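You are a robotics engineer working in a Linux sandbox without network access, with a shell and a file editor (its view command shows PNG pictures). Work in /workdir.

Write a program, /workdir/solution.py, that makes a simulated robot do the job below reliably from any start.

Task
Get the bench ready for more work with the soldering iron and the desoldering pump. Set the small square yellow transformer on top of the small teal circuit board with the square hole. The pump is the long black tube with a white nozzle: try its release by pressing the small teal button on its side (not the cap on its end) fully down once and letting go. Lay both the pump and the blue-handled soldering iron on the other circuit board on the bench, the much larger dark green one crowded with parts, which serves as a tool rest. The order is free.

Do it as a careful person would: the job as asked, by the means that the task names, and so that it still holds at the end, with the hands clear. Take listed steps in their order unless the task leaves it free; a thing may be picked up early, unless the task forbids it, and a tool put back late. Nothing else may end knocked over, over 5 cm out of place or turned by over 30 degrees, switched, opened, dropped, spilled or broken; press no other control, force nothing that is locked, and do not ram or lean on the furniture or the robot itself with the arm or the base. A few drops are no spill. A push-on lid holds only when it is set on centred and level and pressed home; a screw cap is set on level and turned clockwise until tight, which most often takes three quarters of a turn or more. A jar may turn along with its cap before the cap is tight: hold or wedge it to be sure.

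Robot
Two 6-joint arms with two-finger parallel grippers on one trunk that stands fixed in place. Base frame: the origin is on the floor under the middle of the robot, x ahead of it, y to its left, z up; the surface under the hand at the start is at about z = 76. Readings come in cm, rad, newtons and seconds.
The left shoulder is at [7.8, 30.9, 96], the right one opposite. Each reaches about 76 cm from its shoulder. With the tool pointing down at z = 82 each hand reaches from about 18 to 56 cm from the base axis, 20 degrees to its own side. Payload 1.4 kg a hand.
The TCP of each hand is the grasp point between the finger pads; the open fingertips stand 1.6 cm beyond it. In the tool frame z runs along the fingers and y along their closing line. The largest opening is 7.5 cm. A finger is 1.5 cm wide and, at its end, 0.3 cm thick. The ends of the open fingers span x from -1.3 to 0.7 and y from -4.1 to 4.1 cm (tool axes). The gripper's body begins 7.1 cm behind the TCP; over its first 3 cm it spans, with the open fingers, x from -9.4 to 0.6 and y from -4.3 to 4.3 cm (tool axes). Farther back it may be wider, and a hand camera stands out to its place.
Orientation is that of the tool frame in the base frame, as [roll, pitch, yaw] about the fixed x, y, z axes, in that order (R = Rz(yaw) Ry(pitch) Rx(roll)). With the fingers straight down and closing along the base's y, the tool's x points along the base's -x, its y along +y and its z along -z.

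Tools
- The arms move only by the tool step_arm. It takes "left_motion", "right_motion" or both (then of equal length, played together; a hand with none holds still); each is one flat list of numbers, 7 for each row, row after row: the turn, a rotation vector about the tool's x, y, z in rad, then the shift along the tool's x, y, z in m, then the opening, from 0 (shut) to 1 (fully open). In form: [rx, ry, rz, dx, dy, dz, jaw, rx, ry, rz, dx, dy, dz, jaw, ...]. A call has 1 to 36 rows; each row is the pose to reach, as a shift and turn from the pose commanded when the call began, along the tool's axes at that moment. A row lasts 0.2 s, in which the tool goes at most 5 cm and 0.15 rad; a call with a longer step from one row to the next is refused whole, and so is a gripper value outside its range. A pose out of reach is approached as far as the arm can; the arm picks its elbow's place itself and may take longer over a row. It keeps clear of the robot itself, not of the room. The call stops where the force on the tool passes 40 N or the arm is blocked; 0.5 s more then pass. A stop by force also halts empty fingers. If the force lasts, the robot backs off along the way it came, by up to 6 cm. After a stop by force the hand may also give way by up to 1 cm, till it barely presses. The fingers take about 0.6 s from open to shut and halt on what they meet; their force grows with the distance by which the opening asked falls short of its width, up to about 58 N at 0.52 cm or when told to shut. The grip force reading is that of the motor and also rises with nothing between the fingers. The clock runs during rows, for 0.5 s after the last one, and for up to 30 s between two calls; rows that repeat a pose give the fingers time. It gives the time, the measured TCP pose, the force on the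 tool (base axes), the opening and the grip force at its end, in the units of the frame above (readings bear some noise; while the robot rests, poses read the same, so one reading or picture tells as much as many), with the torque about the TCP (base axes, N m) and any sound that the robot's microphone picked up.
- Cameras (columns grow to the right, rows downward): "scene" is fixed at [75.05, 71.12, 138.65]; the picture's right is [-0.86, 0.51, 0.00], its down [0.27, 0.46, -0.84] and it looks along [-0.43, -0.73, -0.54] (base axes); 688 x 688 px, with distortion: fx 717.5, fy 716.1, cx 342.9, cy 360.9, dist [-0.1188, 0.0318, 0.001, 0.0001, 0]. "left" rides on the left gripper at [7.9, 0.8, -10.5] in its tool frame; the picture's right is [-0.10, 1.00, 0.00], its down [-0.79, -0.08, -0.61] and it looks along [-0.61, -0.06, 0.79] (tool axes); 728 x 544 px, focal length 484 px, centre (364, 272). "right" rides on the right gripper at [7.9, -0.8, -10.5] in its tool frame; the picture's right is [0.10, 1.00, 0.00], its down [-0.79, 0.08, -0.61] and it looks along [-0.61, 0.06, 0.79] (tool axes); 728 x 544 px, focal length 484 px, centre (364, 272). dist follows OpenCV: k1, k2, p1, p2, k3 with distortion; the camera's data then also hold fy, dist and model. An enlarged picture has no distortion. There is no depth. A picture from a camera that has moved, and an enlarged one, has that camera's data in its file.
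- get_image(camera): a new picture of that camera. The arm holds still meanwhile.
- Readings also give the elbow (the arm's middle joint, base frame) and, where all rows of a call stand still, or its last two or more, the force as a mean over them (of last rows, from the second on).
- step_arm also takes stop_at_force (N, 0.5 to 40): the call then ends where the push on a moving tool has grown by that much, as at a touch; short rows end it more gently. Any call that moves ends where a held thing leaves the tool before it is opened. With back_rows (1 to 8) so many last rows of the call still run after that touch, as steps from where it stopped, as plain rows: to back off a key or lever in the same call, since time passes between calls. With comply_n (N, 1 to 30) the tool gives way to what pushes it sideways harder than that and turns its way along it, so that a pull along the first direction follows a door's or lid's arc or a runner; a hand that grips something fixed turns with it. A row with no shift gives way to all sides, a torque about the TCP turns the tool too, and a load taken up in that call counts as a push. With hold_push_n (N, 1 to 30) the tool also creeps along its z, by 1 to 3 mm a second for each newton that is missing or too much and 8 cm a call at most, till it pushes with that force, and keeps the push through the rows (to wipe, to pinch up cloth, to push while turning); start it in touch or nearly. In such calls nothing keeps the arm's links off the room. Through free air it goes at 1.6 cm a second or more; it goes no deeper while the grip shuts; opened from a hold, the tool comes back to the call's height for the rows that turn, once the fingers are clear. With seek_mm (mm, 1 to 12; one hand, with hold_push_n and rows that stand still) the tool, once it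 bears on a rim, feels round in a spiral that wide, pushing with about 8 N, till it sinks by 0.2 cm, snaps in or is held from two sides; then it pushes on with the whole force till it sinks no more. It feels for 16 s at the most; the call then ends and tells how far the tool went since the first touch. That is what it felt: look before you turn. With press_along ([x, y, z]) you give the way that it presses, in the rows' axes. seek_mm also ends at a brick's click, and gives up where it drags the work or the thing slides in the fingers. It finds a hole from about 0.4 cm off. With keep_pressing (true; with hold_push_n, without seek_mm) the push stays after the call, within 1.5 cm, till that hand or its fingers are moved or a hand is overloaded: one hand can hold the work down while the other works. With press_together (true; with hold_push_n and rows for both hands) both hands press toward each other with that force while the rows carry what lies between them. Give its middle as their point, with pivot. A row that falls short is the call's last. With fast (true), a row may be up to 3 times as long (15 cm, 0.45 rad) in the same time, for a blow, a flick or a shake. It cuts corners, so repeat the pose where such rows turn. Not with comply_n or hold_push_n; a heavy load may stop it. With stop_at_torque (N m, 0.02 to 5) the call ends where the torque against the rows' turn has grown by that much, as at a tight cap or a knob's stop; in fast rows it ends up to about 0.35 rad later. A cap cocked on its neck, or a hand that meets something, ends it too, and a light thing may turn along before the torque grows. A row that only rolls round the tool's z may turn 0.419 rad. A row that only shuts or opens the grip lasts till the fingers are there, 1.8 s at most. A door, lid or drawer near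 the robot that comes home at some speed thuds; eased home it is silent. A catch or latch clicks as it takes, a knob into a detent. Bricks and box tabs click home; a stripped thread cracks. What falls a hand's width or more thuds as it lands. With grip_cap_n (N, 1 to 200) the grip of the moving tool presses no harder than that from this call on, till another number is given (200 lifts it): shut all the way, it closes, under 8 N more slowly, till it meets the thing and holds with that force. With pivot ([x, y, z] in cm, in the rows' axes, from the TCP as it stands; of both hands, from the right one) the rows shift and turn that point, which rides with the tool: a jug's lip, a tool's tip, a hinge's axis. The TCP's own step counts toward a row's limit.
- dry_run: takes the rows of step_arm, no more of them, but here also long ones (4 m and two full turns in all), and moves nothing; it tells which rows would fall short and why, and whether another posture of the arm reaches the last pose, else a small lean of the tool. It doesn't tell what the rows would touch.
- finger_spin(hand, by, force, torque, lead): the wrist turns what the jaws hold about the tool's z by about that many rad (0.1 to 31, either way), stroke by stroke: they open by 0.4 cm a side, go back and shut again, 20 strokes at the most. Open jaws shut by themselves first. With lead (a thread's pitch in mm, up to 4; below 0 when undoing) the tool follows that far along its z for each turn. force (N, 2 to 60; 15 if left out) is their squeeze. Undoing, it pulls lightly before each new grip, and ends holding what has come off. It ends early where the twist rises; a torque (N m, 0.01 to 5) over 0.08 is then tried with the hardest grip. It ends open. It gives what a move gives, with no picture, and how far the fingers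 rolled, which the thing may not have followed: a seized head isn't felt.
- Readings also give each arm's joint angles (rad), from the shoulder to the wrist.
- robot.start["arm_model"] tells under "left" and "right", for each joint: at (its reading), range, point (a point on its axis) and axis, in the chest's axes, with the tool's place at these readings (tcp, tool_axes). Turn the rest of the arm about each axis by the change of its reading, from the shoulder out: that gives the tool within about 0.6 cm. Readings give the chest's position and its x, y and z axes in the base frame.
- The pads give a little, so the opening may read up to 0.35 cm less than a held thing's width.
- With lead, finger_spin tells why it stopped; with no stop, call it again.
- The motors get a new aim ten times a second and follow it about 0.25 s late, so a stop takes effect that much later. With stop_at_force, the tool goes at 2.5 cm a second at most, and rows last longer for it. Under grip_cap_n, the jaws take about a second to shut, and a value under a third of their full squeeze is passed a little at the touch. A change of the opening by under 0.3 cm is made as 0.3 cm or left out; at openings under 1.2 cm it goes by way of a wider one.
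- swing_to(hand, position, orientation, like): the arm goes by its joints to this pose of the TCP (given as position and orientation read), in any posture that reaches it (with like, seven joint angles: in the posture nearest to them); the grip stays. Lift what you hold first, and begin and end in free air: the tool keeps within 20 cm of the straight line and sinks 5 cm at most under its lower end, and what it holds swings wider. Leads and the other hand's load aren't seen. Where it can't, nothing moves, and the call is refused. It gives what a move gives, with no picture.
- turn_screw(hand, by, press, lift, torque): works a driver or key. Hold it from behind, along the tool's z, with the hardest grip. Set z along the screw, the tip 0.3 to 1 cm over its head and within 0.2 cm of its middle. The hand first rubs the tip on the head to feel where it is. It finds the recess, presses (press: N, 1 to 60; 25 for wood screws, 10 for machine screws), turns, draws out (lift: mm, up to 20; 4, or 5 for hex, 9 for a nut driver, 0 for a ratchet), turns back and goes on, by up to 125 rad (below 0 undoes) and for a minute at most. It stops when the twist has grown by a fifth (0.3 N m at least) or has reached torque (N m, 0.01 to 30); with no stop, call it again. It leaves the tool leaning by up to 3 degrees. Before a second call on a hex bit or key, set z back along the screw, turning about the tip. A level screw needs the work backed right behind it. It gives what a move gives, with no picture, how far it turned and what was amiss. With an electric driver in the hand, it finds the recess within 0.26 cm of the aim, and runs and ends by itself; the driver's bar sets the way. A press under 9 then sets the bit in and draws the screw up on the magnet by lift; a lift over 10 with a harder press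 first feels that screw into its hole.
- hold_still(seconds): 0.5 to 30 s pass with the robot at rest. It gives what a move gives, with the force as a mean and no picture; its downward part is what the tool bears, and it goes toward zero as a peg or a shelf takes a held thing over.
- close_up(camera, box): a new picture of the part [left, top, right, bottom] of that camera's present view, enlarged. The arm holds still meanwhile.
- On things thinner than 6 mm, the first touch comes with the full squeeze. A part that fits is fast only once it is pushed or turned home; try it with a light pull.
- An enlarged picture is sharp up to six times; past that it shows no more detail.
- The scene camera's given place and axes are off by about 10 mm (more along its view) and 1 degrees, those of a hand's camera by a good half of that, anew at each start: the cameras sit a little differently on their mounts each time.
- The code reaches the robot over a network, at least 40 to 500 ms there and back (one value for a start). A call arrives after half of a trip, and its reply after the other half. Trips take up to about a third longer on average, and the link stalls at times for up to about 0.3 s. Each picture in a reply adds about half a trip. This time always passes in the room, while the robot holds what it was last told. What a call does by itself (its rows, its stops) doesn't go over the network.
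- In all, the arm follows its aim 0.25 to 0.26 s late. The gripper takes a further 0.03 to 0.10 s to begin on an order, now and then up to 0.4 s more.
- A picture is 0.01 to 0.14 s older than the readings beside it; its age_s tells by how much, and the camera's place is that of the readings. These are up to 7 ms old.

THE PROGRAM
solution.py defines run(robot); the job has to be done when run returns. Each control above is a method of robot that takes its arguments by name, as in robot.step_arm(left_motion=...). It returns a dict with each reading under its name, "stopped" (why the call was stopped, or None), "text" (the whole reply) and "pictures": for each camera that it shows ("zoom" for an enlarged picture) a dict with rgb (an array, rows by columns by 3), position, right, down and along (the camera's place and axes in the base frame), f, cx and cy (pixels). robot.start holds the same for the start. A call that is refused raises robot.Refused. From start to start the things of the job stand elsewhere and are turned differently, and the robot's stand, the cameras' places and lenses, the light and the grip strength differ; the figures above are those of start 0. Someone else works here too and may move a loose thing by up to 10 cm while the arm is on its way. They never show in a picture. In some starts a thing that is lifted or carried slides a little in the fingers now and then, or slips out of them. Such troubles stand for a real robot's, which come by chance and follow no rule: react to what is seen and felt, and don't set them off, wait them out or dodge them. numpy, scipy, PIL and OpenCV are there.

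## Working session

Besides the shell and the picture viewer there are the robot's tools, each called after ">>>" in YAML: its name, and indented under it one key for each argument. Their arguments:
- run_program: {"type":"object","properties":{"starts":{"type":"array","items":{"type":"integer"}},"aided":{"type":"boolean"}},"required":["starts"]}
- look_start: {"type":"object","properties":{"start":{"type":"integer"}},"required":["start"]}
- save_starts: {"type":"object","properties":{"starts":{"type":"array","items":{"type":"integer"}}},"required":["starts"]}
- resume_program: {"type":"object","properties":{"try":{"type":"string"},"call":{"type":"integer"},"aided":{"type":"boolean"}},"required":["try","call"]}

Start 0 reads:
time: 0.0
left_position: [27.75, 44.26, 101.41]
left_orientation: [3.129, 0.0, -3.136]
left_ft_force: [0.3, -0.6, -0.9]
left_wrist_torque: [0.0, 0.0, -0.01]
left_width: 7.5
left_gripper_force: 0.1
left_joint angles: [-0.494, 0.099, 0.0, 1.585, 1.45, 1.581, -0.489]
left_elbow: [10.1, 32.22, 122.31]
right_position: [34.69, -18.59, 94.2]
right_orientation: [3.136, -0.003, -3.141]
right_ft_force: [-0.4, -1.2, 0.0]
right_wrist_torque: [-0.02, -0.01, -0.02]
right_width: 7.5
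right_gripper_force: 0.1
right_joint angles: [0.33, 0.309, 0.0, 1.62, 1.216, 1.566, 0.33]
right_elbow: [15.49, -26.8, 121.19]
chest position: [-0.0, 0.0, 96.01]
chest axes: [[1.0, -0.0002, 0.0], [0.0002, 1.0, 0.0], [0.0, 0.0, 1.0]]
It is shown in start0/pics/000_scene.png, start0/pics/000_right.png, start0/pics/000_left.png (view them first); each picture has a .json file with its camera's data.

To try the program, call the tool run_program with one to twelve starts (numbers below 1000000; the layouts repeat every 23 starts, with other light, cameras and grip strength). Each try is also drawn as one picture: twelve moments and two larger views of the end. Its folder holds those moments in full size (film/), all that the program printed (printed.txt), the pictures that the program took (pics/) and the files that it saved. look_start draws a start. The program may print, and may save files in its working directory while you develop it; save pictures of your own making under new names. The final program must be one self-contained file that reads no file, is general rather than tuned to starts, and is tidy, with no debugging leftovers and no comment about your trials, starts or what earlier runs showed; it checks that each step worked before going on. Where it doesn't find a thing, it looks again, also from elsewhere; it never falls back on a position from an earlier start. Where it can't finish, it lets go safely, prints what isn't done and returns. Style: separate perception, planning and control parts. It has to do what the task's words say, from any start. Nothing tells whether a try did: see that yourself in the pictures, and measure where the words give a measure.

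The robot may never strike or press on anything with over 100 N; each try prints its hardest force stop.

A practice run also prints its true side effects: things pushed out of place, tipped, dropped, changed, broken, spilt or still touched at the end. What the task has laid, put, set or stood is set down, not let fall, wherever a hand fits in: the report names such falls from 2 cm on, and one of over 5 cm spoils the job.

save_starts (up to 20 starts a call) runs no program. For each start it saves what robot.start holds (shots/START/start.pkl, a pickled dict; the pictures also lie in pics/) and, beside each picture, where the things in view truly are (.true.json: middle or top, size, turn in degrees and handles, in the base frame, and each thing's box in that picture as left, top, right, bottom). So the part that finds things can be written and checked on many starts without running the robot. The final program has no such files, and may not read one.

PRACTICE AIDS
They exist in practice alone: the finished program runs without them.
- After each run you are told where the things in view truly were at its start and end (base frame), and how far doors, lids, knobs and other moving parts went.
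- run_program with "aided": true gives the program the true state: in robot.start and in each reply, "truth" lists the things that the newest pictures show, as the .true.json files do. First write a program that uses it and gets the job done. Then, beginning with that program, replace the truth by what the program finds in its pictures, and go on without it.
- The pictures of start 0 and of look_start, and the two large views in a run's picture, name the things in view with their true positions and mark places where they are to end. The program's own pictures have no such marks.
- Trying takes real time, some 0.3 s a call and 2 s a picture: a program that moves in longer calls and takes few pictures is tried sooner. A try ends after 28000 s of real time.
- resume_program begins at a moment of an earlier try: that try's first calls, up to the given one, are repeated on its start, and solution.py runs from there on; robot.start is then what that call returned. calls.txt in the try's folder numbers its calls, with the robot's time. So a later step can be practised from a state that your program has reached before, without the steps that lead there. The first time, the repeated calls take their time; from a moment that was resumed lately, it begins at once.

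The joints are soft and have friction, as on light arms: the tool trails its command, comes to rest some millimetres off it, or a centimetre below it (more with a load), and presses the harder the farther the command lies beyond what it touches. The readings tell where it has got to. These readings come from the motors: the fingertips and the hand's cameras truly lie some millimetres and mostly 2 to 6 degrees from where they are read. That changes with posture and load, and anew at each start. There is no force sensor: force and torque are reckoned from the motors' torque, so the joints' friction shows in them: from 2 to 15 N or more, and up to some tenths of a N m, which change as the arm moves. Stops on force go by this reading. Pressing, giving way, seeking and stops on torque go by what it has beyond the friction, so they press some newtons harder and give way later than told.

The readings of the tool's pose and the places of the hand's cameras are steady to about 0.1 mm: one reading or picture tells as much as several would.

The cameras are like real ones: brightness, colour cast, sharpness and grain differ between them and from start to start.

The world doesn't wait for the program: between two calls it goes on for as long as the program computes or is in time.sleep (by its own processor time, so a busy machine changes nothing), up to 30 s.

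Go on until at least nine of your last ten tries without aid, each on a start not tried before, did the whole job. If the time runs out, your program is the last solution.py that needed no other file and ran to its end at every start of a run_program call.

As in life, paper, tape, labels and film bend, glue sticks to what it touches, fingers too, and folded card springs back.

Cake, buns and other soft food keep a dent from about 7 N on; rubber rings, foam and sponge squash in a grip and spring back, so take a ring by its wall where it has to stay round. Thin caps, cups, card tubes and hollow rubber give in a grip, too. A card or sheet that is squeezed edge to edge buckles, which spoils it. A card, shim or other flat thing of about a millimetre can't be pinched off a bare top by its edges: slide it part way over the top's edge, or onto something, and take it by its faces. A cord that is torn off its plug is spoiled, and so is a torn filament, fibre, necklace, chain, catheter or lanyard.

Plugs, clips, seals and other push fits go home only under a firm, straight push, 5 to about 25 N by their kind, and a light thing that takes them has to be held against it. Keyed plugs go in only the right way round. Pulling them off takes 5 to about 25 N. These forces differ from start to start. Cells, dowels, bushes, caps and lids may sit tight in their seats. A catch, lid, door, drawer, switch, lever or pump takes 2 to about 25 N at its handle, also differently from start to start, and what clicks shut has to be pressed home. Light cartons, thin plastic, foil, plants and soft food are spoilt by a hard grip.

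```bash
cd /workdir && ls -laR . | head -50 && cat start0/pics/*.json; nproc; free -g; python3 -c "import cv2, numpy, scipy, PIL; print(cv2.__version__, numpy.__version__, scipy.__version__, PIL.__version__)"; pip list 2>/dev/null
```

```text
.:
total 16
drwxr-xr-x  4 agent agent 4096 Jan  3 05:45 .
drwxr-xr-x 22 root  root  4096 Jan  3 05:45 ..
drwxr-xr-x  2 agent agent 4096 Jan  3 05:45 pics
drwxr-xr-x  3 agent agent 4096 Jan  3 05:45 start0

./pics:
total 8
drwxr-xr-x 2 agent agent 4096 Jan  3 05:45 .
drwxr-xr-x 4 agent agent 4096 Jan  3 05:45 ..

./start0:
total 12
drwxr-xr-x 3 agent agent 4096 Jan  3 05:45 .
drwxr-xr-x 4 agent agent 4096 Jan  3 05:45 ..
drwxr-xr-x 2 agent agent 4096 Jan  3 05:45 pics

./start0/pics:
total 1644
drwxr-xr-x 2 agent agent   4096 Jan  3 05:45 .
drwxr-xr-x 3 agent agent   4096 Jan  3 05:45 ..
-rw-r--r-- 1 agent agent    192 Jan  1  1970 000_left.json
-rw-r--r-- 1 agent agent 417800 Jan  1  1970 000_left.png
-rw-r--r-- 1 agent agent    195 Jan  1  1970 000_right.json
-rw-r--r-- 1 agent agent 573071 Jan  1  1970 000_right.png
-rw-r--r-- 1 agent agent    272 Jan  1  1970 000_scene.json
-rw-r--r-- 1 agent agent 665430 Jan  1  1970 000_scene.png
{"position": [19.82, 44.95, 112.02], "right": [0.0938, 0.9955, 0.012], "down": [0.7869, -0.0815, 0.6117], "along": [0.61, -0.048, -0.7909], "f": 483.8, "cx": 364.0, "cy": 272.0, "age_s": 0.02}{"position": [26.84, -19.3, 104.71], "right": [-0.0973, 0.9953, 0.005], "down": [0.7892, 0.0741, 0.6096], "along": [0.6063, 0.0633, -0.7926], "f": 483.8, "cx": 364.0, "cy": 272.0, "age_s": 0.019}{"position": [75.05, 71.12, 138.65], "right": [-0.8618, 0.5072, 0.0], "down": [0.2721, 0.4622, -0.844], "along": [-0.4281, -0.7273, -0.5364], "f": 717.5, "cx": 342.9, "cy": 360.9, "fy": 716.1, "dist": [-0.1188, 0.0318, 0.001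, 0.0001, 0], "model": "radial", "age_s": 0.077}2
               total        used        free      shared  buff/cache   available
Mem:               3           0           3           0           0           3
Swap:              0           0           0
4.12.0 2.3.5 1.16.1 12.3.0
```

View /workdir/start0/pics/000_scene.png

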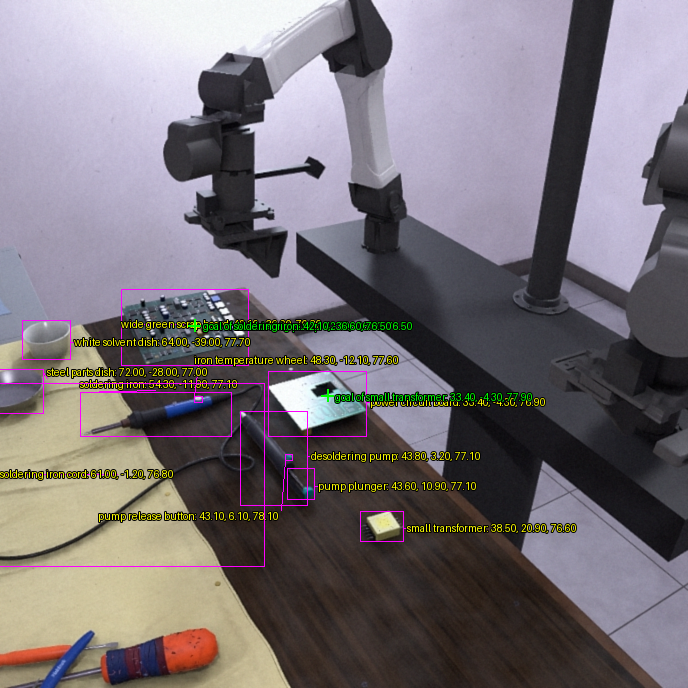

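View /workdir/start0/pics/000_right.png

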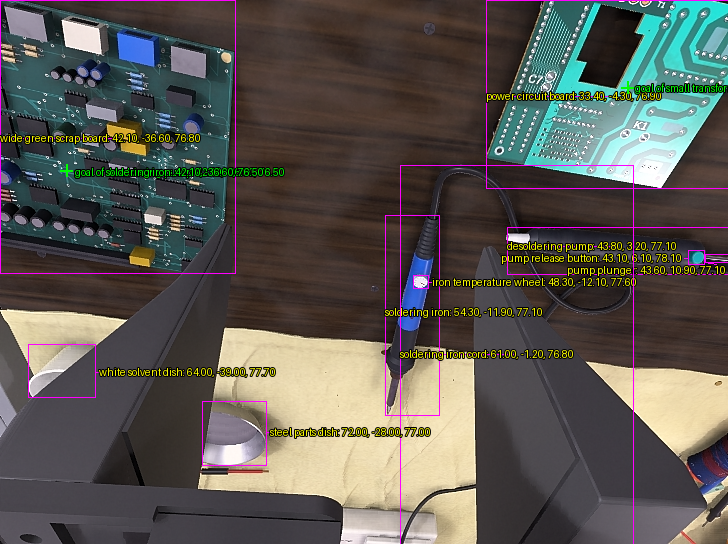

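View /workdir/start0/pics/000_left.png

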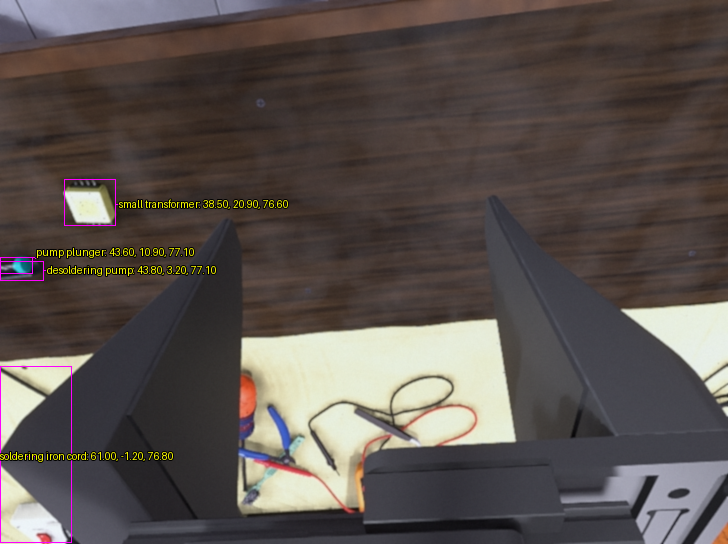

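>>> save_starts:
  starts: [0,1,2,3,4,5,6,7,8,9,10,11,12,13,14,15,16,17,18,19]

```text
shots/0: start.pkl, pics/000_scene.true.json, pics/000_right.true.json, pics/000_left.true.json
shots/1: start.pkl, pics/000_scene.true.json, pics/000_right.true.json, pics/000_left.true.json
shots/2: start.pkl, pics/000_scene.true.json, pics/000_right.true.json, pics/000_left.true.json
shots/3: start.pkl, pics/000_scene.true.json, pics/000_right.true.json, pics/000_left.true.json
shots/4: start.pkl, pics/000_scene.true.json, pics/000_right.true.json, pics/000_left.true.json
shots/5: start.pkl, pics/000_scene.true.json, pics/000_right.true.json, pics/000_left.true.json
shots/6: start.pkl, pics/000_scene.true.json, pics/000_right.true.json, pics/000_left.true.json
shots/7: start.pkl, pics/000_scene.true.json, pics/000_right.true.json, pics/000_left.true.json
shots/8: start.pkl, pics/000_scene.true.json, pics/000_right.true.json, pics/000_left.true.json
shots/9: start.pkl, pics/000_scene.true.json, pics/000_right.true.json, pics/000_left.true.json
shots/10: start.pkl, pics/000_scene.true.json, pics/000_right.true.json, pics/000_left.true.json
shots/11: start.pkl, pics/000_scene.true.json, pics/000_right.true.json, pics/000_left.true.json
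shots/12: start.pkl, pics/000_scene.true.json, pics/000_right.true.json, pics/000_left.true.json
shots/13: start.pkl, pics/000_scene.true.json, pics/000_right.true.json, pics/000_left.true.json
shots/14: start.pkl, pics/000_scene.true.json, pics/000_right.true.json, pics/000_left.true.json
shots/15: start.pkl, pics/000_scene.true.json, pics/000_right.true.json, pics/000_left.true.json
shots/16: start.pkl, pics/000_scene.true.json, pics/000_right.true.json, pics/000_left.true.json
shots/17: start.pkl, pics/000_scene.true.json, pics/000_right.true.json, pics/000_left.true.json
shots/18: start.pkl, pics/000_scene.true.json, pics/000_right.true.json, pics/000_left.true.json
shots/19: start.pkl, pics/000_scene.true.json, pics/000_right.true.json, pics/000_left.true.json
```

```bash
cd /workdir && ls -R shots/0; cat shots/0/pics/*.true.json; python3 -c "
import pickle
d=pickle.load(open('shots/0/start.pkl','rb'))
for k,v in d.items():
    if k=='pictures':
        for c,p in v.items(): print(c,{a:(b if a!='rgb' else (b.shape,b.dtype)) for a,b in p.items()})
    else: print(k,repr(v))
"
```

```text
shots/0:
pics
start.pkl

shots/0/pics:
000_left.json
000_left.png
000_left.true.json
000_right.json
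000_right.png
000_right.true.json
000_scene.json
000_scene.png
000_scene.true.json
{"time_s": 0.0, "things": [{"name": "small transformer", "centre": [38.5, 20.9, 76.6], "size": [4.5, 2.9, 1.3], "yaw": 172.0, "tilt": 0, "foot_top_z": [76.0, 77.3], "box": [64, 179, 115, 225]}, {"name": "power circuit board", "centre": [33.4, -4.3, 76.9], "size": [11.5, 10.0, 1.7], "yaw": 88.0, "tilt": 0, "foot_top_z": [76.0, 77.7]}, {"name": "pump release button", "centre": [43.1, 6.1, 78.1], "handles": [[43.0, 6.1, 78.4]], "moves": "slides", "axis": [0.49, 0.01, -0.87], "now": -0.0, "shut_open": [0.0, 0.2]}, {"name": "desoldering pump", "centre": [43.8, 3.2, 77.1], "size": [20.0, 2.2, 2.2], "yaw": -89.0, "tilt": 15, "foot_top_z": [75.7, 78.4], "box": [0, 261, 43, 280]}, {"name": "wide green scrap board", "centre": [42.1, -36.6, 76.8], "size": [21.0, 17.0, 1.5], "yaw": -95.0, "tilt": 0, "foot_top_z": [76.0, 77.5]}, {"name": "soldering iron", "centre": [54.3, -11.9, 77.1], "size": [21.8, 2.6, 2.6], "yaw": 2.0, "tilt": 4, "foot_top_z": [75.2, 79.1]}, {"name": "iron temperature wheel", "centre": [48.3, -12.1, 77.6], "handles": [[48.3, -12.1, 77.7]], "moves": "turns", "axis": [0.05, 0.04, -1.0], "pivot": [48.3, -12.1, 77.5], "now": 25.0, "shut_open": [-125.0, 125.0]}, {"name": "pump plunger", "centre": [43.6, 10.9, 77.1], "handles": [[43.6, 12.4, 77.1]], "moves": "slides", "axis": [0.02, -1.0, 0.0], "now": -0.0, "shut_open": [0.0, 4.0], "box": [0, 257, 32, 273]}, {"name": "soldering iron cord", "centre": [61.0, -1.2, 76.8], "corners": [[90.7, -6.0, 81.5], [79.3, 3.7, 76.2], [46.8, 3.7, 76.6], [39.2, -11.8, 77.2]], "top_z": 81.5, "box": [0, 366, 71, 542]}, {"name": "white solvent dish", "centre": [64.0, -39.0, 77.7], "size": [7.6, 7.4, 3.5], "yaw": -90.0, "tilt": 0, "foot_top_z": [76.0, 79.5]},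 {"name": "steel parts dish", "centre": [72.0, -28.0, 77.0], "size": [10.0, 9.8, 1.9], "yaw": -90.0, "tilt": 0, "foot_top_z": [76.0, 77.9]}]}{"time_s": 0.0, "things": [{"name": "small transformer", "centre": [38.5, 20.9, 76.6], "size": [4.5, 2.9, 1.3], "yaw": 172.0, "tilt": 0, "foot_top_z": [76.0, 77.3]}, {"name": "power circuit board", "centre": [33.4, -4.3, 76.9], "size": [11.5, 10.0, 1.7], "yaw": 88.0, "tilt": 0, "foot_top_z": [76.0, 77.7], "box": [486, 0, 728, 188]}, {"name": "pump release button", "centre": [43.1, 6.1, 78.1], "handles": [[43.0, 6.1, 78.4]], "moves": "slides", "axis": [0.49, 0.01, -0.87], "now": -0.0, "shut_open": [0.0, 0.2], "box": [688, 250, 704, 264]}, {"name": "desoldering pump", "centre": [43.8, 3.2, 77.1], "size": [20.0, 2.2, 2.2], "yaw": -89.0, "tilt": 15, "foot_top_z": [75.7, 78.4], "box": [507, 227, 728, 274]}, {"name": "wide green scrap board", "centre": [42.1, -36.6, 76.8], "size": [21.0, 17.0, 1.5], "yaw": -95.0, "tilt": 0, "foot_top_z": [76.0, 77.5], "box": [0, 0, 235, 273]}, {"name": "soldering iron", "centre": [54.3, -11.9, 77.1], "size": [21.8, 2.6, 2.6], "yaw": 2.0, "tilt": 4, "foot_top_z": [75.2, 79.1], "box": [385, 215, 439, 415]}, {"name": "iron temperature wheel", "centre": [48.3, -12.1, 77.6], "handles": [[48.3, -12.1, 77.7]], "moves": "turns", "axis": [0.05, 0.04, -1.0], "pivot": [48.3, -12.1, 77.5], "now": 25.0, "shut_open": [-125.0, 125.0], "box": [413, 275, 428, 288]}, {"name": "pump plunger", "centre": [43.6, 10.9, 77.1], "handles": [[43.6, 12.4, 77.1]], "moves": "slides", "axis": [0.02, -1.0, 0.0], "now": -0.0, "shut_open": [0.0, 4.0], "box": [705, 254, 728, 262]}, {"name": "soldering iron cord", "centre": [61.0, -1.2, 76.8], "corners": [[90.7, -6.0, 81.5], [79.3, 3.7, 76.2], [46.8, 3.7, 76.6], [39.2, -11.8, 77.2]], "top_z":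 81.5, "box": [400, 165, 633, 544]}, {"name": "white solvent dish", "centre": [64.0, -39.0, 77.7], "size": [7.6, 7.4, 3.5], "yaw": -90.0, "tilt": 0, "foot_top_z": [76.0, 79.5], "box": [28, 344, 95, 397]}, {"name": "steel parts dish", "centre": [72.0, -28.0, 77.0], "size": [10.0, 9.8, 1.9], "yaw": -90.0, "tilt": 0, "foot_top_z": [76.0, 77.9], "box": [202, 401, 266, 465]}]}{"time_s": 0.0, "things": [{"name": "small transformer", "centre": [38.5, 20.9, 76.6], "size": [4.5, 2.9, 1.3], "yaw": 172.0, "tilt": 0, "foot_top_z": [76.0, 77.3], "box": [360, 511, 403, 541]}, {"name": "power circuit board", "centre": [33.4, -4.3, 76.9], "size": [11.5, 10.0, 1.7], "yaw": 88.0, "tilt": 0, "foot_top_z": [76.0, 77.7], "box": [268, 371, 366, 436]}, {"name": "pump release button", "centre": [43.1, 6.1, 78.1], "handles": [[43.0, 6.1, 78.4]], "moves": "slides", "axis": [0.49, 0.01, -0.87], "now": -0.0, "shut_open": [0.0, 0.2], "box": [285, 454, 292, 460]}, {"name": "desoldering pump", "centre": [43.8, 3.2, 77.1], "size": [20.0, 2.2, 2.2], "yaw": -89.0, "tilt": 15, "foot_top_z": [75.7, 78.4], "box": [240, 411, 307, 505]}, {"name": "wide green scrap board", "centre": [42.1, -36.6, 76.8], "size": [21.0, 17.0, 1.5], "yaw": -95.0, "tilt": 0, "foot_top_z": [76.0, 77.5], "box": [121, 289, 248, 365]}, {"name": "soldering iron", "centre": [54.3, -11.9, 77.1], "size": [21.8, 2.6, 2.6], "yaw": 2.0, "tilt": 4, "foot_top_z": [75.2, 79.1], "box": [80, 392, 231, 436]}, {"name": "iron temperature wheel", "centre": [48.3, -12.1, 77.6], "handles": [[48.3, -12.1, 77.7]], "moves": "turns", "axis": [0.05, 0.04, -1.0], "pivot": [48.3, -12.1, 77.5], "now": 25.0, "shut_open": [-125.0, 125.0], "box": [194, 396, 202, 402]}, {"name": "pump plunger", "centre": [43.6, 10.9, 77.1], "handles": [[43.6, 12.4, 77.1]], "moves":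 "slides", "axis": [0.02, -1.0, 0.0], "now": -0.0, "shut_open": [0.0, 4.0], "box": [287, 468, 314, 499]}, {"name": "soldering iron cord", "centre": [61.0, -1.2, 76.8], "corners": [[90.7, -6.0, 81.5], [79.3, 3.7, 76.2], [46.8, 3.7, 76.6], [39.2, -11.8, 77.2]], "top_z": 81.5, "box": [-29, 383, 264, 566]}, {"name": "white solvent dish", "centre": [64.0, -39.0, 77.7], "size": [7.6, 7.4, 3.5], "yaw": -90.0, "tilt": 0, "foot_top_z": [76.0, 79.5], "box": [22, 320, 70, 359]}, {"name": "steel parts dish", "centre": [72.0, -28.0, 77.0], "size": [10.0, 9.8, 1.9], "yaw": -90.0, "tilt": 0, "foot_top_z": [76.0, 77.9], "box": [-27, 369, 43, 413]}]}stopped None
text 'time: 0.0\nleft_position: [27.75, 44.26, 101.41]\nleft_orientation: [3.129, 0.0, -3.136]\nleft_ft_force: [0.3, -0.6, -0.9]\nleft_wrist_torque: [0.0, 0.0, -0.01]\nleft_width: 7.5\nleft_gripper_force: 0.1\nleft_joint angles: [-0.494, 0.099, 0.0, 1.585, 1.45, 1.581, -0.489]\nleft_elbow: [10.1, 32.22, 122.31]\nright_position: [34.69, -18.59, 94.2]\nright_orientation: [3.136, -0.003, -3.141]\nright_ft_force: [-0.4, -1.2, 0.0]\nright_wrist_torque: [-0.02, -0.01, -0.02]\nright_width: 7.5\nright_gripper_force: 0.1\nright_joint angles: [0.33, 0.309, 0.0, 1.62, 1.216, 1.566, 0.33]\nright_elbow: [15.49, -26.8, 121.19]\nchest position: [-0.0, 0.0, 96.01]\nchest axes: [[1.0, -0.0002, 0.0], [0.0002, 1.0, 0.0], [0.0, 0.0, 1.0]]'
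time 0.0
left_position [27.75, 44.26, 101.41]
left_orientation [3.129, 0.0, -3.136]
left_ft_force [0.3, -0.6, -0.9]
left_wrist_torque [0.0, 0.0, -0.01]
left_width 7.5
left_gripper_force 0.1
left_joint angles [-0.494, 0.099, 0.0, 1.585, 1.45, 1.581, -0.489]
left_elbow [10.1, 32.22, 122.31]
right_position [34.69, -18.59, 94.2]
right_orientation [3.136, -0.003, -3.141]
right_ft_force [-0.4, -1.2, 0.0]
right_wrist_torque [-0.02, -0.01, -0.02]
right_width 7.5
right_gripper_force 0.1
right_joint angles [0.33, 0.309, 0.0, 1.62, 1.216, 1.566, 0.33]
right_elbow [15.49, -26.8, 121.19]
chest position [-0.0, 0.0, 96.01]
chest axes [[1.0, -0.0002, 0.0], [0.0002, 1.0, 0.0], [0.0, 0.0, 1.0]]
scene {'position': array([ 75.05,  71.12, 138.65]), 'right': array([-0.8618,  0.5072,  0.    ]), 'down': array([ 0.2721,  0.4622, -0.844 ]), 'along': array([-0.4281, -0.7273, -0.5364]), 'f': 717.5, 'cx': 342.9, 'cy': 360.9, 'fy': 716.1, 'dist': array([-1.188e-01,  3.180e-02,  1.000e-03,  1.000e-04,  0.000e+00]), 'model': 'radial', 'age_s': 0.077, 'rgb': ((688, 688, 3), dtype('uint8'))}
right {'position': array([ 26.84, -19.3 , 104.71]), 'right': array([-0.0973,  0.9953,  0.005 ]), 'down': array([0.7892, 0.0741, 0.6096]), 'along': array([ 0.6063,  0.0633, -0.7926]), 'f': 483.8, 'cx': 364.0, 'cy': 272.0, 'age_s': 0.019, 'rgb': ((544, 728, 3), dtype('uint8'))}
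left {'position': array([ 19.82,  44.95, 112.02]), 'right': array([0.0938, 0.9955, 0.012 ]), 'down': array([ 0.7869, -0.0815,  0.6117]), 'along': array([ 0.61  , -0.048 , -0.7909]), 'f': 483.8, 'cx': 364.0, 'cy': 272.0, 'age_s': 0.02, 'rgb': ((544, 728, 3), dtype('uint8'))}
arm_model {'left': {'at': [-0.4941, 0.10001, 0.0, 1.58511, 1.45107, 1.58144, -0.48939], 'range': [[-2.58309, 3.01942], [-1.53589, 2.05949], [0.0, 0.0], [0.03491, 3.05433], [-1.53589, 1.53589], [0.03491, 3.10669], [-2.05949, 2.05949]], 'point': [[6.0, 30.0, -4.09], [7.76, 30.95, 0.0], [7.76, 30.95, 0.0], [10.08, 32.2, 26.27], [32.11, 44.06, 29.44], [35.63, 45.96, 22.06], [32.15, 44.13, 18.51]], 'axis': [[0.0, 0.0, -1.0], [-0.4742, 0.8804, 0.0], [0.0, 0.0, 0.0], [-0.4742, 0.8804, 0.0], [-0.4742, 0.8804, 0.0], [0.8804, 0.4742, 0.0056], [0.0001, -0.012, 0.9999]], 'slides': [False, False, False, False, False, False, False], 'tcp': [27.75, 44.26, 5.41], 'tool_axes': [[-1.0, -0.0046, 0.0], [-0.0046, 0.9999, 0.012], [-0.0001, 0.012, -0.9999]]}, 'right': {'at': [0.32969, 0.30857, 0.0, 1.61949, 1.21597, 1.56504, 0.32917], 'range': [[-2.58309, 3.01942], [-1.53589, 2.05949], [0.0, 0.0], [0.03491, 3.05433], [-1.53589, 1.53589], [0.03491, 3.10669], [-2.05949, 2.05949]], 'point': [[6.0, -30.0, -4.09], [7.89, -29.35, 0.0], [7.89, -29.35, 0.0], [15.48, -26.75, 25.15], [39.18, -18.64, 22.2], [42.9, -17.37, 14.79], [39.15, -18.63, 11.27]], 'axis': [[0.0, 0.0, 1.0], [-0.3238, 0.9461, 0.0], [0.0, 0.0, 0.0], [-0.3238, 0.9461, 0.0], [-0.3238, 0.9461, 0.0], [-0.9461, -0.3238, 0.0025], [-0.0042, 0.0046, -1.0]], 'slides': [False, False, False, False, False, False, False], 'tcp': [34.69, -18.58, -1.81], 'tool_axes': [[-1.0, -0.0006, 0.0042], [-0.0006, 1.0, 0.0046], [-0.0042, 0.0046, -1.0]]}}
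```

>>> save_starts:
  starts: [20,21,22,23,24,25,26,27,28,29,30,31,32,33,34,35,36,37,38,39]

```text
shots/20: start.pkl, pics/000_scene.true.json, pics/000_right.true.json, pics/000_left.true.json
shots/21: start.pkl, pics/000_scene.true.json, pics/000_right.true.json, pics/000_left.true.json
shots/22: start.pkl, pics/000_scene.true.json, pics/000_right.true.json, pics/000_left.true.json
shots/23: start.pkl, pics/000_scene.true.json, pics/000_right.true.json, pics/000_left.true.json
shots/24: start.pkl, pics/000_scene.true.json, pics/000_right.true.json, pics/000_left.true.json
shots/25: start.pkl, pics/000_scene.true.json, pics/000_right.true.json, pics/000_left.true.json
shots/26: start.pkl, pics/000_scene.true.json, pics/000_right.true.json, pics/000_left.true.json
shots/27: start.pkl, pics/000_scene.true.json, pics/000_right.true.json, pics/000_left.true.json
shots/28: start.pkl, pics/000_scene.true.json, pics/000_right.true.json, pics/000_left.true.json
shots/29: start.pkl, pics/000_scene.true.json, pics/000_right.true.json, pics/000_left.true.json
shots/30: start.pkl, pics/000_scene.true.json, pics/000_right.true.json, pics/000_left.true.json
shots/31: start.pkl, pics/000_scene.true.json, pics/000_right.true.json, pics/000_left.true.json
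shots/32: start.pkl, pics/000_scene.true.json, pics/000_right.true.json, pics/000_left.true.json
shots/33: start.pkl, pics/000_scene.true.json, pics/000_right.true.json, pics/000_left.true.json
shots/34: start.pkl, pics/000_scene.true.json, pics/000_right.true.json, pics/000_left.true.json
shots/35: start.pkl, pics/000_scene.true.json, pics/000_right.true.json, pics/000_left.true.json
shots/36: start.pkl, pics/000_scene.true.json, pics/000_right.true.json, pics/000_left.true.json
shots/37: start.pkl, pics/000_scene.true.json, pics/000_right.true.json, pics/000_left.true.json
shots/38: start.pkl, pics/000_scene.true.json, pics/000_right.true.json, pics/000_left.true.json
shots/39: start.pkl, pics/000_scene.true.json, pics/000_right.true.json, pics/000_left.true.json
```

```bash
cd /workdir && mkdir -p dev && cat > dev/summ.py <<'E'
import json,pickle,numpy as np
for s in range(40):
    try: t=json.load(open(f'shots/{s}/pics/000_scene.true.json'))['things']
    except: continue
    d=pickle.load(open(f'shots/{s}/start.pkl','rb'))
    T={x['name']:x for x in t}
    def f(n):
        x=T.get(n)
        if not x: return 'none'
        return f"{x['centre'][0]:5.1f},{x['centre'][1]:5.1f},{x['centre'][2]:4.1f} y{x.get('yaw',0):4.0f} t{x.get('tilt',0):2}"
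    print(s,'| T',f('small transformer'),'| P',f('power circuit board'),'| pump',f('desoldering pump'),T['pump release button']['axis'],'| G',f('wide green scrap board'),'| I',f('soldering iron'))
    print('     ',d['left_position'],d['right_position'],d['pictures']['scene']['position'],d['pictures']['scene']['f'],d['chest position'], len(t), T['soldering iron cord']['corners'])
E
python3 dev/summ.py
```

```text
0 | T  38.5, 20.9,76.6 y 172 t 0 | P  33.4, -4.3,76.9 y  88 t 0 | pump  43.8,  3.2,77.1 y -89 t15 [0.49, 0.01, -0.87] | G  42.1,-36.6,76.8 y -95 t 0 | I  54.3,-11.9,77.1 y   2 t 4
      [27.75, 44.26, 101.41] [34.69, -18.59, 94.2] [ 75.05  71.12 138.65] 717.5 [-0.0, 0.0, 96.01] 11 [[90.7, -6.0, 81.5], [79.3, 3.7, 76.2], [46.8, 3.7, 76.6], [39.2, -11.8, 77.2]]
1 | T  29.2, 13.1,76.6 y  93 t 0 | P  36.8,  2.3,76.9 y   7 t 0 | pump  47.4, 22.4,77.1 y-124 t15 [0.41, -0.28, -0.87] | G  42.1,-22.2,76.8 y  96 t 0 | I  59.1, -0.8,77.1 y-170 t15
      [36.5, 24.02, 94.16] [25.58, -8.69, 101.46] [102.96 -29.7  132.39] 747.1 [-0.01, -0.0, 96.02] 11 [[90.7, 4.0, 81.5], [62.3, 27.4, 76.2], [58.8, 24.8, 76.2], [69.7, 1.1, 76.5]]
2 | T  37.6, 10.4,76.6 y 169 t 0 | P  27.1, 12.5,76.9 y -94 t 0 | pump  45.8, 18.2,77.1 y -98 t15 [0.49, -0.07, -0.87] | G  44.5,-15.6,76.8 y -94 t 0 | I  57.3,  0.5,77.1 y-173 t15Traceback (most recent call last):
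  File "/workdir/dev/summ.py", line 12, in <module>
    print('     ',d['left_position'],d['right_position'],d['pictures']['scene']['position'],d['pictures']['scene']['f'],d['chest position'], len(t), T['soldering iron cord']['corners'])
                                                                                                                                                     ~^^^^^^^^^^^^^^^^^^^^^^^
KeyError: 'soldering iron cord'
```

```bash
cd /workdir && cat > dev/summ.py <<'E'
import json,pickle,numpy as np
for s in range(40):
    T={}
    for c in ['scene','left','right']:
        t=json.load(open(f'shots/{s}/pics/000_{c}.true.json'))['things']
        T.update({x['name']:x for x in t})
    d=pickle.load(open(f'shots/{s}/start.pkl','rb'))
    def f(n):
        x=T.get(n)
        if not x: return 'none'
        return f"{x['centre'][0]:5.1f},{x['centre'][1]:5.1f},{x['centre'][2]:4.1f} y{x.get('yaw',0):4.0f} t{x.get('tilt',0):2}"
    print(s,'|T',f('small transformer'),'|P',f('power circuit board'),'|pu',f('desoldering pump'),T['pump release button']['axis'][2],'|G',f('wide green scrap board'),'|I',f('soldering iron'))
    if s<26: print('     ',d['left_position'],d['right_position'],d['pictures']['scene']['position'],d['pictures']['scene']['f'],d['chest position'][2], len(T), [c[:2] for c in T.get('soldering iron cord',{}).get('corners',[])])
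E
python3 dev/summ.py
python3 -c "
from PIL import Image
for k in range(2):
    im=Image.new('RGB',(4*500,3*500))
    for i in range(12):
        im.paste(Image.open(f'shots/{k*12+i}/pics/000_scene.png').resize((500,500)),((i%4)*500,(i//4)*500))
    im.save(f'dev/m{k}.jpg',quality=90)
"
```

```text
0 |T  38.5, 20.9,76.6 y 172 t 0 |P  33.4, -4.3,76.9 y  88 t 0 |pu  43.8,  3.2,77.1 y -89 t15 -0.87 |G  42.1,-36.6,76.8 y -95 t 0 |I  54.3,-11.9,77.1 y   2 t 4
      [27.75, 44.26, 101.41] [34.69, -18.59, 94.2] [ 75.05  71.12 138.65] 717.5 96.01 11 [[90.7, -6.0], [79.3, 3.7], [46.8, 3.7], [39.2, -11.8]]
1 |T  29.2, 13.1,76.6 y  93 t 0 |P  36.8,  2.3,76.9 y   7 t 0 |pu  47.4, 22.4,77.1 y-124 t15 -0.87 |G  42.1,-22.2,76.8 y  96 t 0 |I  59.1, -0.8,77.1 y-170 t15
      [36.5, 24.02, 94.16] [25.58, -8.69, 101.46] [102.96 -29.7  132.39] 747.1 96.02 11 [[90.7, 4.0], [62.3, 27.4], [58.8, 24.8], [69.7, 1.1]]
2 |T  37.6, 10.4,76.6 y 169 t 0 |P  27.1, 12.5,76.9 y -94 t 0 |pu  45.8, 18.2,77.1 y -98 t15 -0.87 |G  44.5,-15.6,76.8 y -94 t 0 |I  57.3,  0.5,77.1 y-173 t15
      [31.11, 24.13, 99.88] [31.66, -10.07, 94.2] [ 93.82 -22.77 141.18] 689.0 95.99 11 []
3 |T  35.7, 24.5,76.6 y   8 t 0 |P  33.3, -3.3,76.9 y  88 t 0 |pu  37.3, 13.3,77.1 y-166 t15 -0.87 |G  43.8,-26.9,76.8 y  32 t 0 |I  60.6, -7.9,77.1 y  -2 t15
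      [34.11, 19.74, 94.16] [25.85, -8.27, 98.69] [109.34  -4.18 143.29] 694.9 96.0 10 [[90.7, -1.0], [78.3, 9.4], [52.4, 10.2], [45.1, -7.7]]
4 |T  44.9, 11.6,76.6 y  78 t 0 |P  36.8, -2.7,76.9 y-163 t 0 |pu  53.3, 12.2,77.1 y -90 t15 -0.87 |G  43.1,-25.2,76.8 y  46 t 0 |I  65.5, -7.7,77.1 y 173 t10
      [26.19, 46.49, 98.61] [30.91, -12.63, 96.33] [113.96  26.36 193.74] 850.1 95.99 8 []
5 |T  36.4, 15.4,76.6 y-148 t 0 |P  31.0,  4.3,76.9 y-102 t 0 |pu  47.1, 18.4,77.1 y -91 t 0 -0.71 |G  40.0,-26.2,76.8 y  89 t 0 |I  52.0, -7.4,77.1 y   3 t15
      [29.54, 15.34, 101.81] [26.02, -7.94, 101.61] [ 81.67  42.25 140.88] 707.6 96.0 9 [[90.7, -1.0], [77.8, 13.0], [38.1, 2.1], [37.7, -7.6]]
6 |T  43.8, 15.6,76.6 y 144 t 0 |P  37.6,  3.1,76.9 y -76 t 0 |pu  53.1, 13.4,77.1 y -69 t15 -0.87 |G  42.6,-25.6,76.8 y  -9 t 0 |I  55.4, -6.8,77.1 y-178 t15
      [35.2, 17.84, 94.23] [30.82, -12.83, 100.44] [ 96.02 -18.17 147.24] 743.2 96.01 9 []
7 |T  43.2, 30.2,76.6 y -20 t 0 |P  35.8,  7.6,76.9 y-102 t 0 |pu  44.0, 19.0,77.1 y-166 t15 -0.87 |G  44.4,-25.6,76.8 y-170 t 0 |I  57.4,  1.7,77.1 y   0 t15
      [22.53, 50.55, 101.23] [26.87, -5.29, 97.94] [ 60.42  73.69 153.69] 651.4 96.0 8 []
8 |T  42.7,  9.0,76.6 y  80 t 0 |P  34.7, -2.2,76.9 y -80 t 0 |pu  53.4, 11.3,77.1 y -93 t15 -0.87 |G  43.5,-21.8,76.8 y  89 t 0 |I  58.9, -4.0,77.1 y 176 t15
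      [35.19, 18.24, 94.28] [25.22, -10.33, 101.41] [ 89.03 -40.03 139.9 ] 740.0 96.0 9 []
9 |T  30.6, 20.5,76.6 y 168 t 0 |P  33.5, 10.1,76.9 y 180 t 0 |pu  48.2, 25.7,77.1 y -80 t15 -0.87 |G  37.5,-24.0,76.8 y   2 t 0 |I  47.7, -4.6,77.1 y 143 t15
      [30.07, 25.52, 102.22] [27.13, -2.98, 94.2] [101.71  12.28 138.43] 615.6 95.99 8 []
10 |T  40.3, 11.5,76.6 y 159 t 0 |P  36.0, -6.3,76.9 y -99 t 0 |pu  54.9,  8.9,77.1 y-101 t 2 -0.73 |G  44.0,-35.3,76.8 y  56 t 0 |I  57.3, -8.2,77.1 y   0 t15
      [31.39, 10.92, 99.45] [34.38, -19.0, 94.16] [ 75.21  45.71 138.93] 645.4 95.99 10 [[95.7, -6.0], [84.6, 7.6], [56.3, 17.5], [44.3, -7.7]]
11 |T  29.5, 12.7,76.6 y  96 t 0 |P  31.7, -0.9,76.9 y  14 t 0 |pu  46.6, 12.6,77.1 y -63 t 0 -0.72 |G  42.0,-26.5,76.8 y  69 t 0 |I  52.4, -8.3,77.1 y   0 t15
      [31.16, 11.73, 99.06] [31.66, -10.51, 98.38] [ 95.39 -37.06 140.3 ] 745.2 95.99 10 [[90.7, -6.0], [79.9, 7.7], [43.4, 10.7], [39.2, -7.9]]
12 |T  37.8, 18.9,76.6 y  24 t 0 |P  39.3,  0.9,76.9 y-149 t 0 |pu  53.3, 12.2,77.1 y -90 t15 -0.87 |G  46.0,-28.6,76.8 y-143 t 0 |I  60.8, -6.1,77.1 y 168 t15
      [36.57, 14.51, 94.25] [31.5, -10.11, 97.35] [115.9  -12.01 134.86] 660.2 95.99 10 [[95.7, -1.0], [82.5, 13.9], [63.4, 16.2], [71.4, -8.3]]
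13 |T  34.9, 26.1,76.6 y   0 t 0 |P  32.8,  4.6,76.9 y-163 t 0 |pu  44.7, 16.1,77.1 y-101 t15 -0.87 |G  35.8,-17.3,76.8 y 108 t 0 |I  56.4, -0.3,77.1 y  11 t15
      [30.21, 25.19, 99.09] [26.78, -5.87, 97.25] [ 89.46   9.05 152.89] 700.8 96.0 10 [[90.7, 4.0], [79.1, 14.9], [44.1, 3.6], [43.5, -2.5]]
14 |T  25.1, 17.3,76.6 y -21 t 0 |P  27.8, -8.3,76.9 y  92 t 0 |pu  37.5,  9.8,77.1 y -83 t15 -0.87 |G  34.2,-35.9,76.8 y  36 t 0 |I  47.0,  0.1,77.1 y  92 t15
      [31.69, 9.72, 94.21] [30.75, -13.0, 97.43] [ 77.73  36.67 139.46] 570.1 96.01 12 [[85.7, -6.0], [73.7, 7.2], [50.6, 6.3], [49.0, -13.6]]
15 |T  38.1, 14.3,76.6 y 163 t 0 |P  32.9, -5.9,76.9 y -60 t 0 |pu  49.3, 11.3,77.1 y-104 t15 -0.87 |G  36.7,-29.1,76.8 y -91 t 0 |I  54.8, -5.9,77.1 y   6 t15
      [31.23, 11.44, 99.84] [29.29, -15.81, 97.28] [ 80.47 -29.62 154.37] 701.3 96.01 10 [[90.7, -1.0], [79.7, 8.9], [42.1, -0.8], [40.7, -6.3]]
16 |T  36.1, 11.2,76.6 y 127 t 0 |P  32.8, -3.3,76.9 y 163 t 0 |pu  48.0, 12.2,77.1 y -90 t 1 -0.71 |G  41.7,-22.8,76.8 y-172 t 0 |I  52.4, -3.3,77.2 y   0 t15
      [31.13, 11.67, 99.18] [35.52, -17.3, 94.24] [ 89.98  19.54 144.62] 724.2 96.01 11 [[90.7, -1.0], [79.6, 12.6], [47.3, 21.0], [39.5, -2.5]]
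17 |T  38.7, 13.9,76.6 y-109 t 0 |P  32.8, -5.1,76.9 y 135 t 0 |pu  47.2,  7.7,77.1 y -85 t15 -0.87 |G  37.0,-30.3,76.8 y -71 t 0 |I  63.8,-12.0,77.1 y-164 t15
      [30.72, 13.1, 101.34] [30.36, -13.57, 96.86] [103.64 -18.83 148.14] 671.3 96.0 8 []
18 |T  36.8, 12.9,76.6 y  25 t 0 |P  37.1, -7.1,76.9 y 128 t 0 |pu  52.5,  8.6,77.1 y -65 t15 -0.87 |G  51.5,-31.5,76.8 y -78 t 0 |I  61.9, -7.3,77.3 y 174 t 1
      [25.68, 8.31, 101.66] [29.11, -16.29, 102.15] [ 96.29  23.54 147.66] 625.0 96.0 7 []
19 |T  29.3, 20.1,76.6 y  90 t 0 |P  26.6, -1.1,76.9 y 171 t 0 |pu  36.9, 10.9,77.1 y -87 t15 -0.87 |G  41.9,-29.5,76.8 y  72 t 0 |I  42.7,  1.7,77.1 y  99 t15
      [28.87, 16.89, 98.14] [25.44, -10.09, 101.9] [ 87.63 -30.94 152.12] 678.7 96.01 10 [[85.7, -1.0], [73.8, 11.0], [48.1, 6.3], [46.2, -11.7]]
20 |T  40.1, 27.0,76.6 y-155 t 0 |P  32.1,  6.7,76.9 y -48 t 0 |pu  51.4, 23.4,77.1 y -93 t15 -0.87 |G  45.6,-21.4,76.8 y -86 t 0 |I  57.3, -0.5,77.1 y-179 t15
      [35.15, 27.18, 98.43] [26.98, -4.5, 94.2] [ 93.07 -21.52 150.88] 731.5 96.01 9 []
21 |T  28.0, 27.3,76.6 y-111 t 0 |P  33.1,  9.1,76.9 y-108 t 0 |pu  46.8, 15.2,77.1 y -63 t 4 -0.66 |G  40.6,-15.0,76.8 y  30 t 0 |I  52.4,  1.7,77.1 y   0 t15
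      [35.59, 28.67, 94.1] [26.84, -4.87, 94.19] [107.27  -7.13 182.58] 850.1 95.98 12 [[90.7, 4.0], [79.4, 15.1], [42.8, 24.1], [39.3, 2.3]]
22 |T  33.6, 21.6,76.6 y 179 t 0 |P  31.0, 11.7,76.9 y  77 t 0 |pu  45.5, 14.2,77.1 y-114 t15 -0.87 |G  38.2,-21.8,76.8 y  19 t 0 |I  54.9, -6.0,77.3 y 175 t 1
      [29.04, 16.75, 99.35] [32.59, -7.68, 94.24] [103.01   4.56 135.48] 683.3 96.01 10 [[90.7, -1.0], [90.7, -1.0], [53.6, 2.1], [53.4, -6.5]]
23 |T  38.5, 20.9,76.6 y 172 t 0 |P  33.4, -4.3,76.9 y  88 t 0 |pu  43.8,  3.2,77.1 y -89 t15 -0.87 |G  42.1,-36.6,76.8 y -95 t 0 |I  54.3,-11.9,77.1 y   2 t 4
      [31.86, 9.55, 94.28] [32.64, -22.01, 99.54] [107.14 -11.79 143.88] 610.8 96.0 11 [[90.7, -6.0], [79.3, 3.7], [46.8, 3.7], [39.2, -11.8]]
24 |T  29.2, 13.1,76.6 y  93 t 0 |P  36.8,  2.3,76.9 y   7 t 0 |pu  47.4, 22.4,77.1 y-124 t15 -0.87 |G  42.1,-22.2,76.8 y  96 t 0 |I  59.1, -0.8,77.1 y-170 t15
      [31.21, 24.29, 97.94] [26.45, -7.03, 99.12] [ 98.4   17.19 144.01] 641.3 96.01 8 []
25 |T  37.6, 10.4,76.6 y 169 t 0 |P  27.1, 12.5,76.9 y -94 t 0 |pu  45.8, 18.2,77.1 y -98 t15 -0.87 |G  44.5,-15.6,76.8 y -94 t 0 |I  57.3,  0.5,77.1 y-173 t15
      [34.57, 25.16, 94.16] [32.67, -6.72, 94.19] [ 93.91  11.74 145.37] 680.5 96.01 15 [[85.7, 4.0], [59.1, 27.1], [54.6, 24.3], [68.0, 1.7]]
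26 |T  35.7, 24.5,76.6 y   8 t 0 |P  33.3, -3.3,76.9 y  88 t 0 |pu  37.3, 13.3,77.1 y-166 t15 -0.87 |G  43.8,-26.9,76.8 y  32 t 0 |I  60.6, -7.9,77.1 y  -2 t15
27 |T  44.9, 11.6,76.6 y  78 t 0 |P  36.8, -2.7,76.9 y-163 t 0 |pu  53.3, 12.2,77.1 y -90 t15 -0.87 |G  43.1,-25.2,76.8 y  46 t 0 |I  65.5, -7.7,77.1 y 173 t10
28 |T  36.4, 15.4,76.6 y-148 t 0 |P  31.0,  4.3,76.9 y-102 t 0 |pu  47.1, 18.4,77.1 y -91 t 0 -0.71 |G  40.0,-26.2,76.8 y  89 t 0 |I  52.0, -7.4,77.1 y   3 t15
29 |T  43.8, 15.6,76.6 y 144 t 0 |P  37.6,  3.1,76.9 y -76 t 0 |pu  53.1, 13.4,77.1 y -68 t15 -0.87 |G  42.6,-25.6,76.8 y  -9 t 0 |I  55.4, -6.8,77.1 y-178 t15
30 |T  43.2, 30.2,76.6 y -20 t 0 |P  35.8,  7.6,76.9 y-102 t 0 |pu  44.0, 19.0,77.1 y-166 t15 -0.87 |G  44.4,-25.6,76.8 y-169 t 0 |I  57.4,  1.7,77.1 y   0 t15
31 |T  42.7,  9.0,76.6 y  80 t 0 |P  34.7, -2.2,76.9 y -81 t 0 |pu  53.4, 11.3,77.1 y -93 t15 -0.87 |G  43.5,-21.8,76.8 y  89 t 0 |I  58.9, -4.0,77.1 y 176 t15
32 |T  30.6, 20.5,76.6 y 169 t 0 |P  33.5, 10.1,76.9 y-180 t 0 |pu  48.2, 25.7,77.1 y -79 t15 -0.87 |G  37.5,-24.0,76.8 y   2 t 0 |I  47.7, -4.6,77.1 y 143 t15
33 |T  40.3, 11.5,76.6 y 159 t 0 |P  36.0, -6.3,76.9 y -99 t 0 |pu  54.9,  8.8,77.1 y-101 t 2 -0.73 |G  44.0,-35.3,76.8 y  56 t 0 |I  57.3, -8.2,77.1 y   0 t15
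34 |T  29.5, 12.7,76.6 y  96 t 0 |P  31.7, -0.9,76.9 y  14 t 0 |pu  46.6, 12.6,77.1 y -63 t 0 -0.72 |G  42.0,-26.5,76.8 y  69 t 0 |I  52.4, -8.3,77.1 y   0 t15
35 |T  37.8, 18.9,76.6 y  24 t 0 |P  39.3,  0.9,76.9 y-149 t 0 |pu  53.3, 12.2,77.1 y -90 t15 -0.87 |G  46.0,-28.6,76.8 y-143 t 0 |I  60.8, -6.1,77.1 y 168 t15
36 |T  34.9, 26.1,76.6 y   0 t 0 |P  32.8,  4.6,76.9 y-163 t 0 |pu  44.7, 16.1,77.1 y-101 t15 -0.87 |G  35.8,-17.3,76.8 y 108 t 0 |I  56.4, -0.3,77.1 y  11 t15
37 |T  25.1, 17.3,76.6 y -21 t 0 |P  27.8, -8.3,76.9 y  92 t 0 |pu  37.5,  9.8,77.1 y -83 t15 -0.87 |G  34.2,-35.9,76.8 y  36 t 0 |I  47.0,  0.1,77.1 y  92 t15
38 |T  38.1, 14.3,76.6 y 163 t 0 |P  32.9, -5.9,76.9 y -60 t 0 |pu  49.3, 11.3,77.1 y-104 t15 -0.87 |G  36.7,-29.1,76.8 y -91 t 0 |I  54.8, -5.9,77.1 y   6 t15
39 |T  36.1, 11.2,76.6 y 127 t 0 |P  32.8, -3.3,76.9 y 163 t 0 |pu  48.0, 12.2,77.1 y -90 t 1 -0.71 |G  41.7,-22.8,76.8 y-172 t 0 |I  52.4, -3.3,77.2 y   0 t15
```

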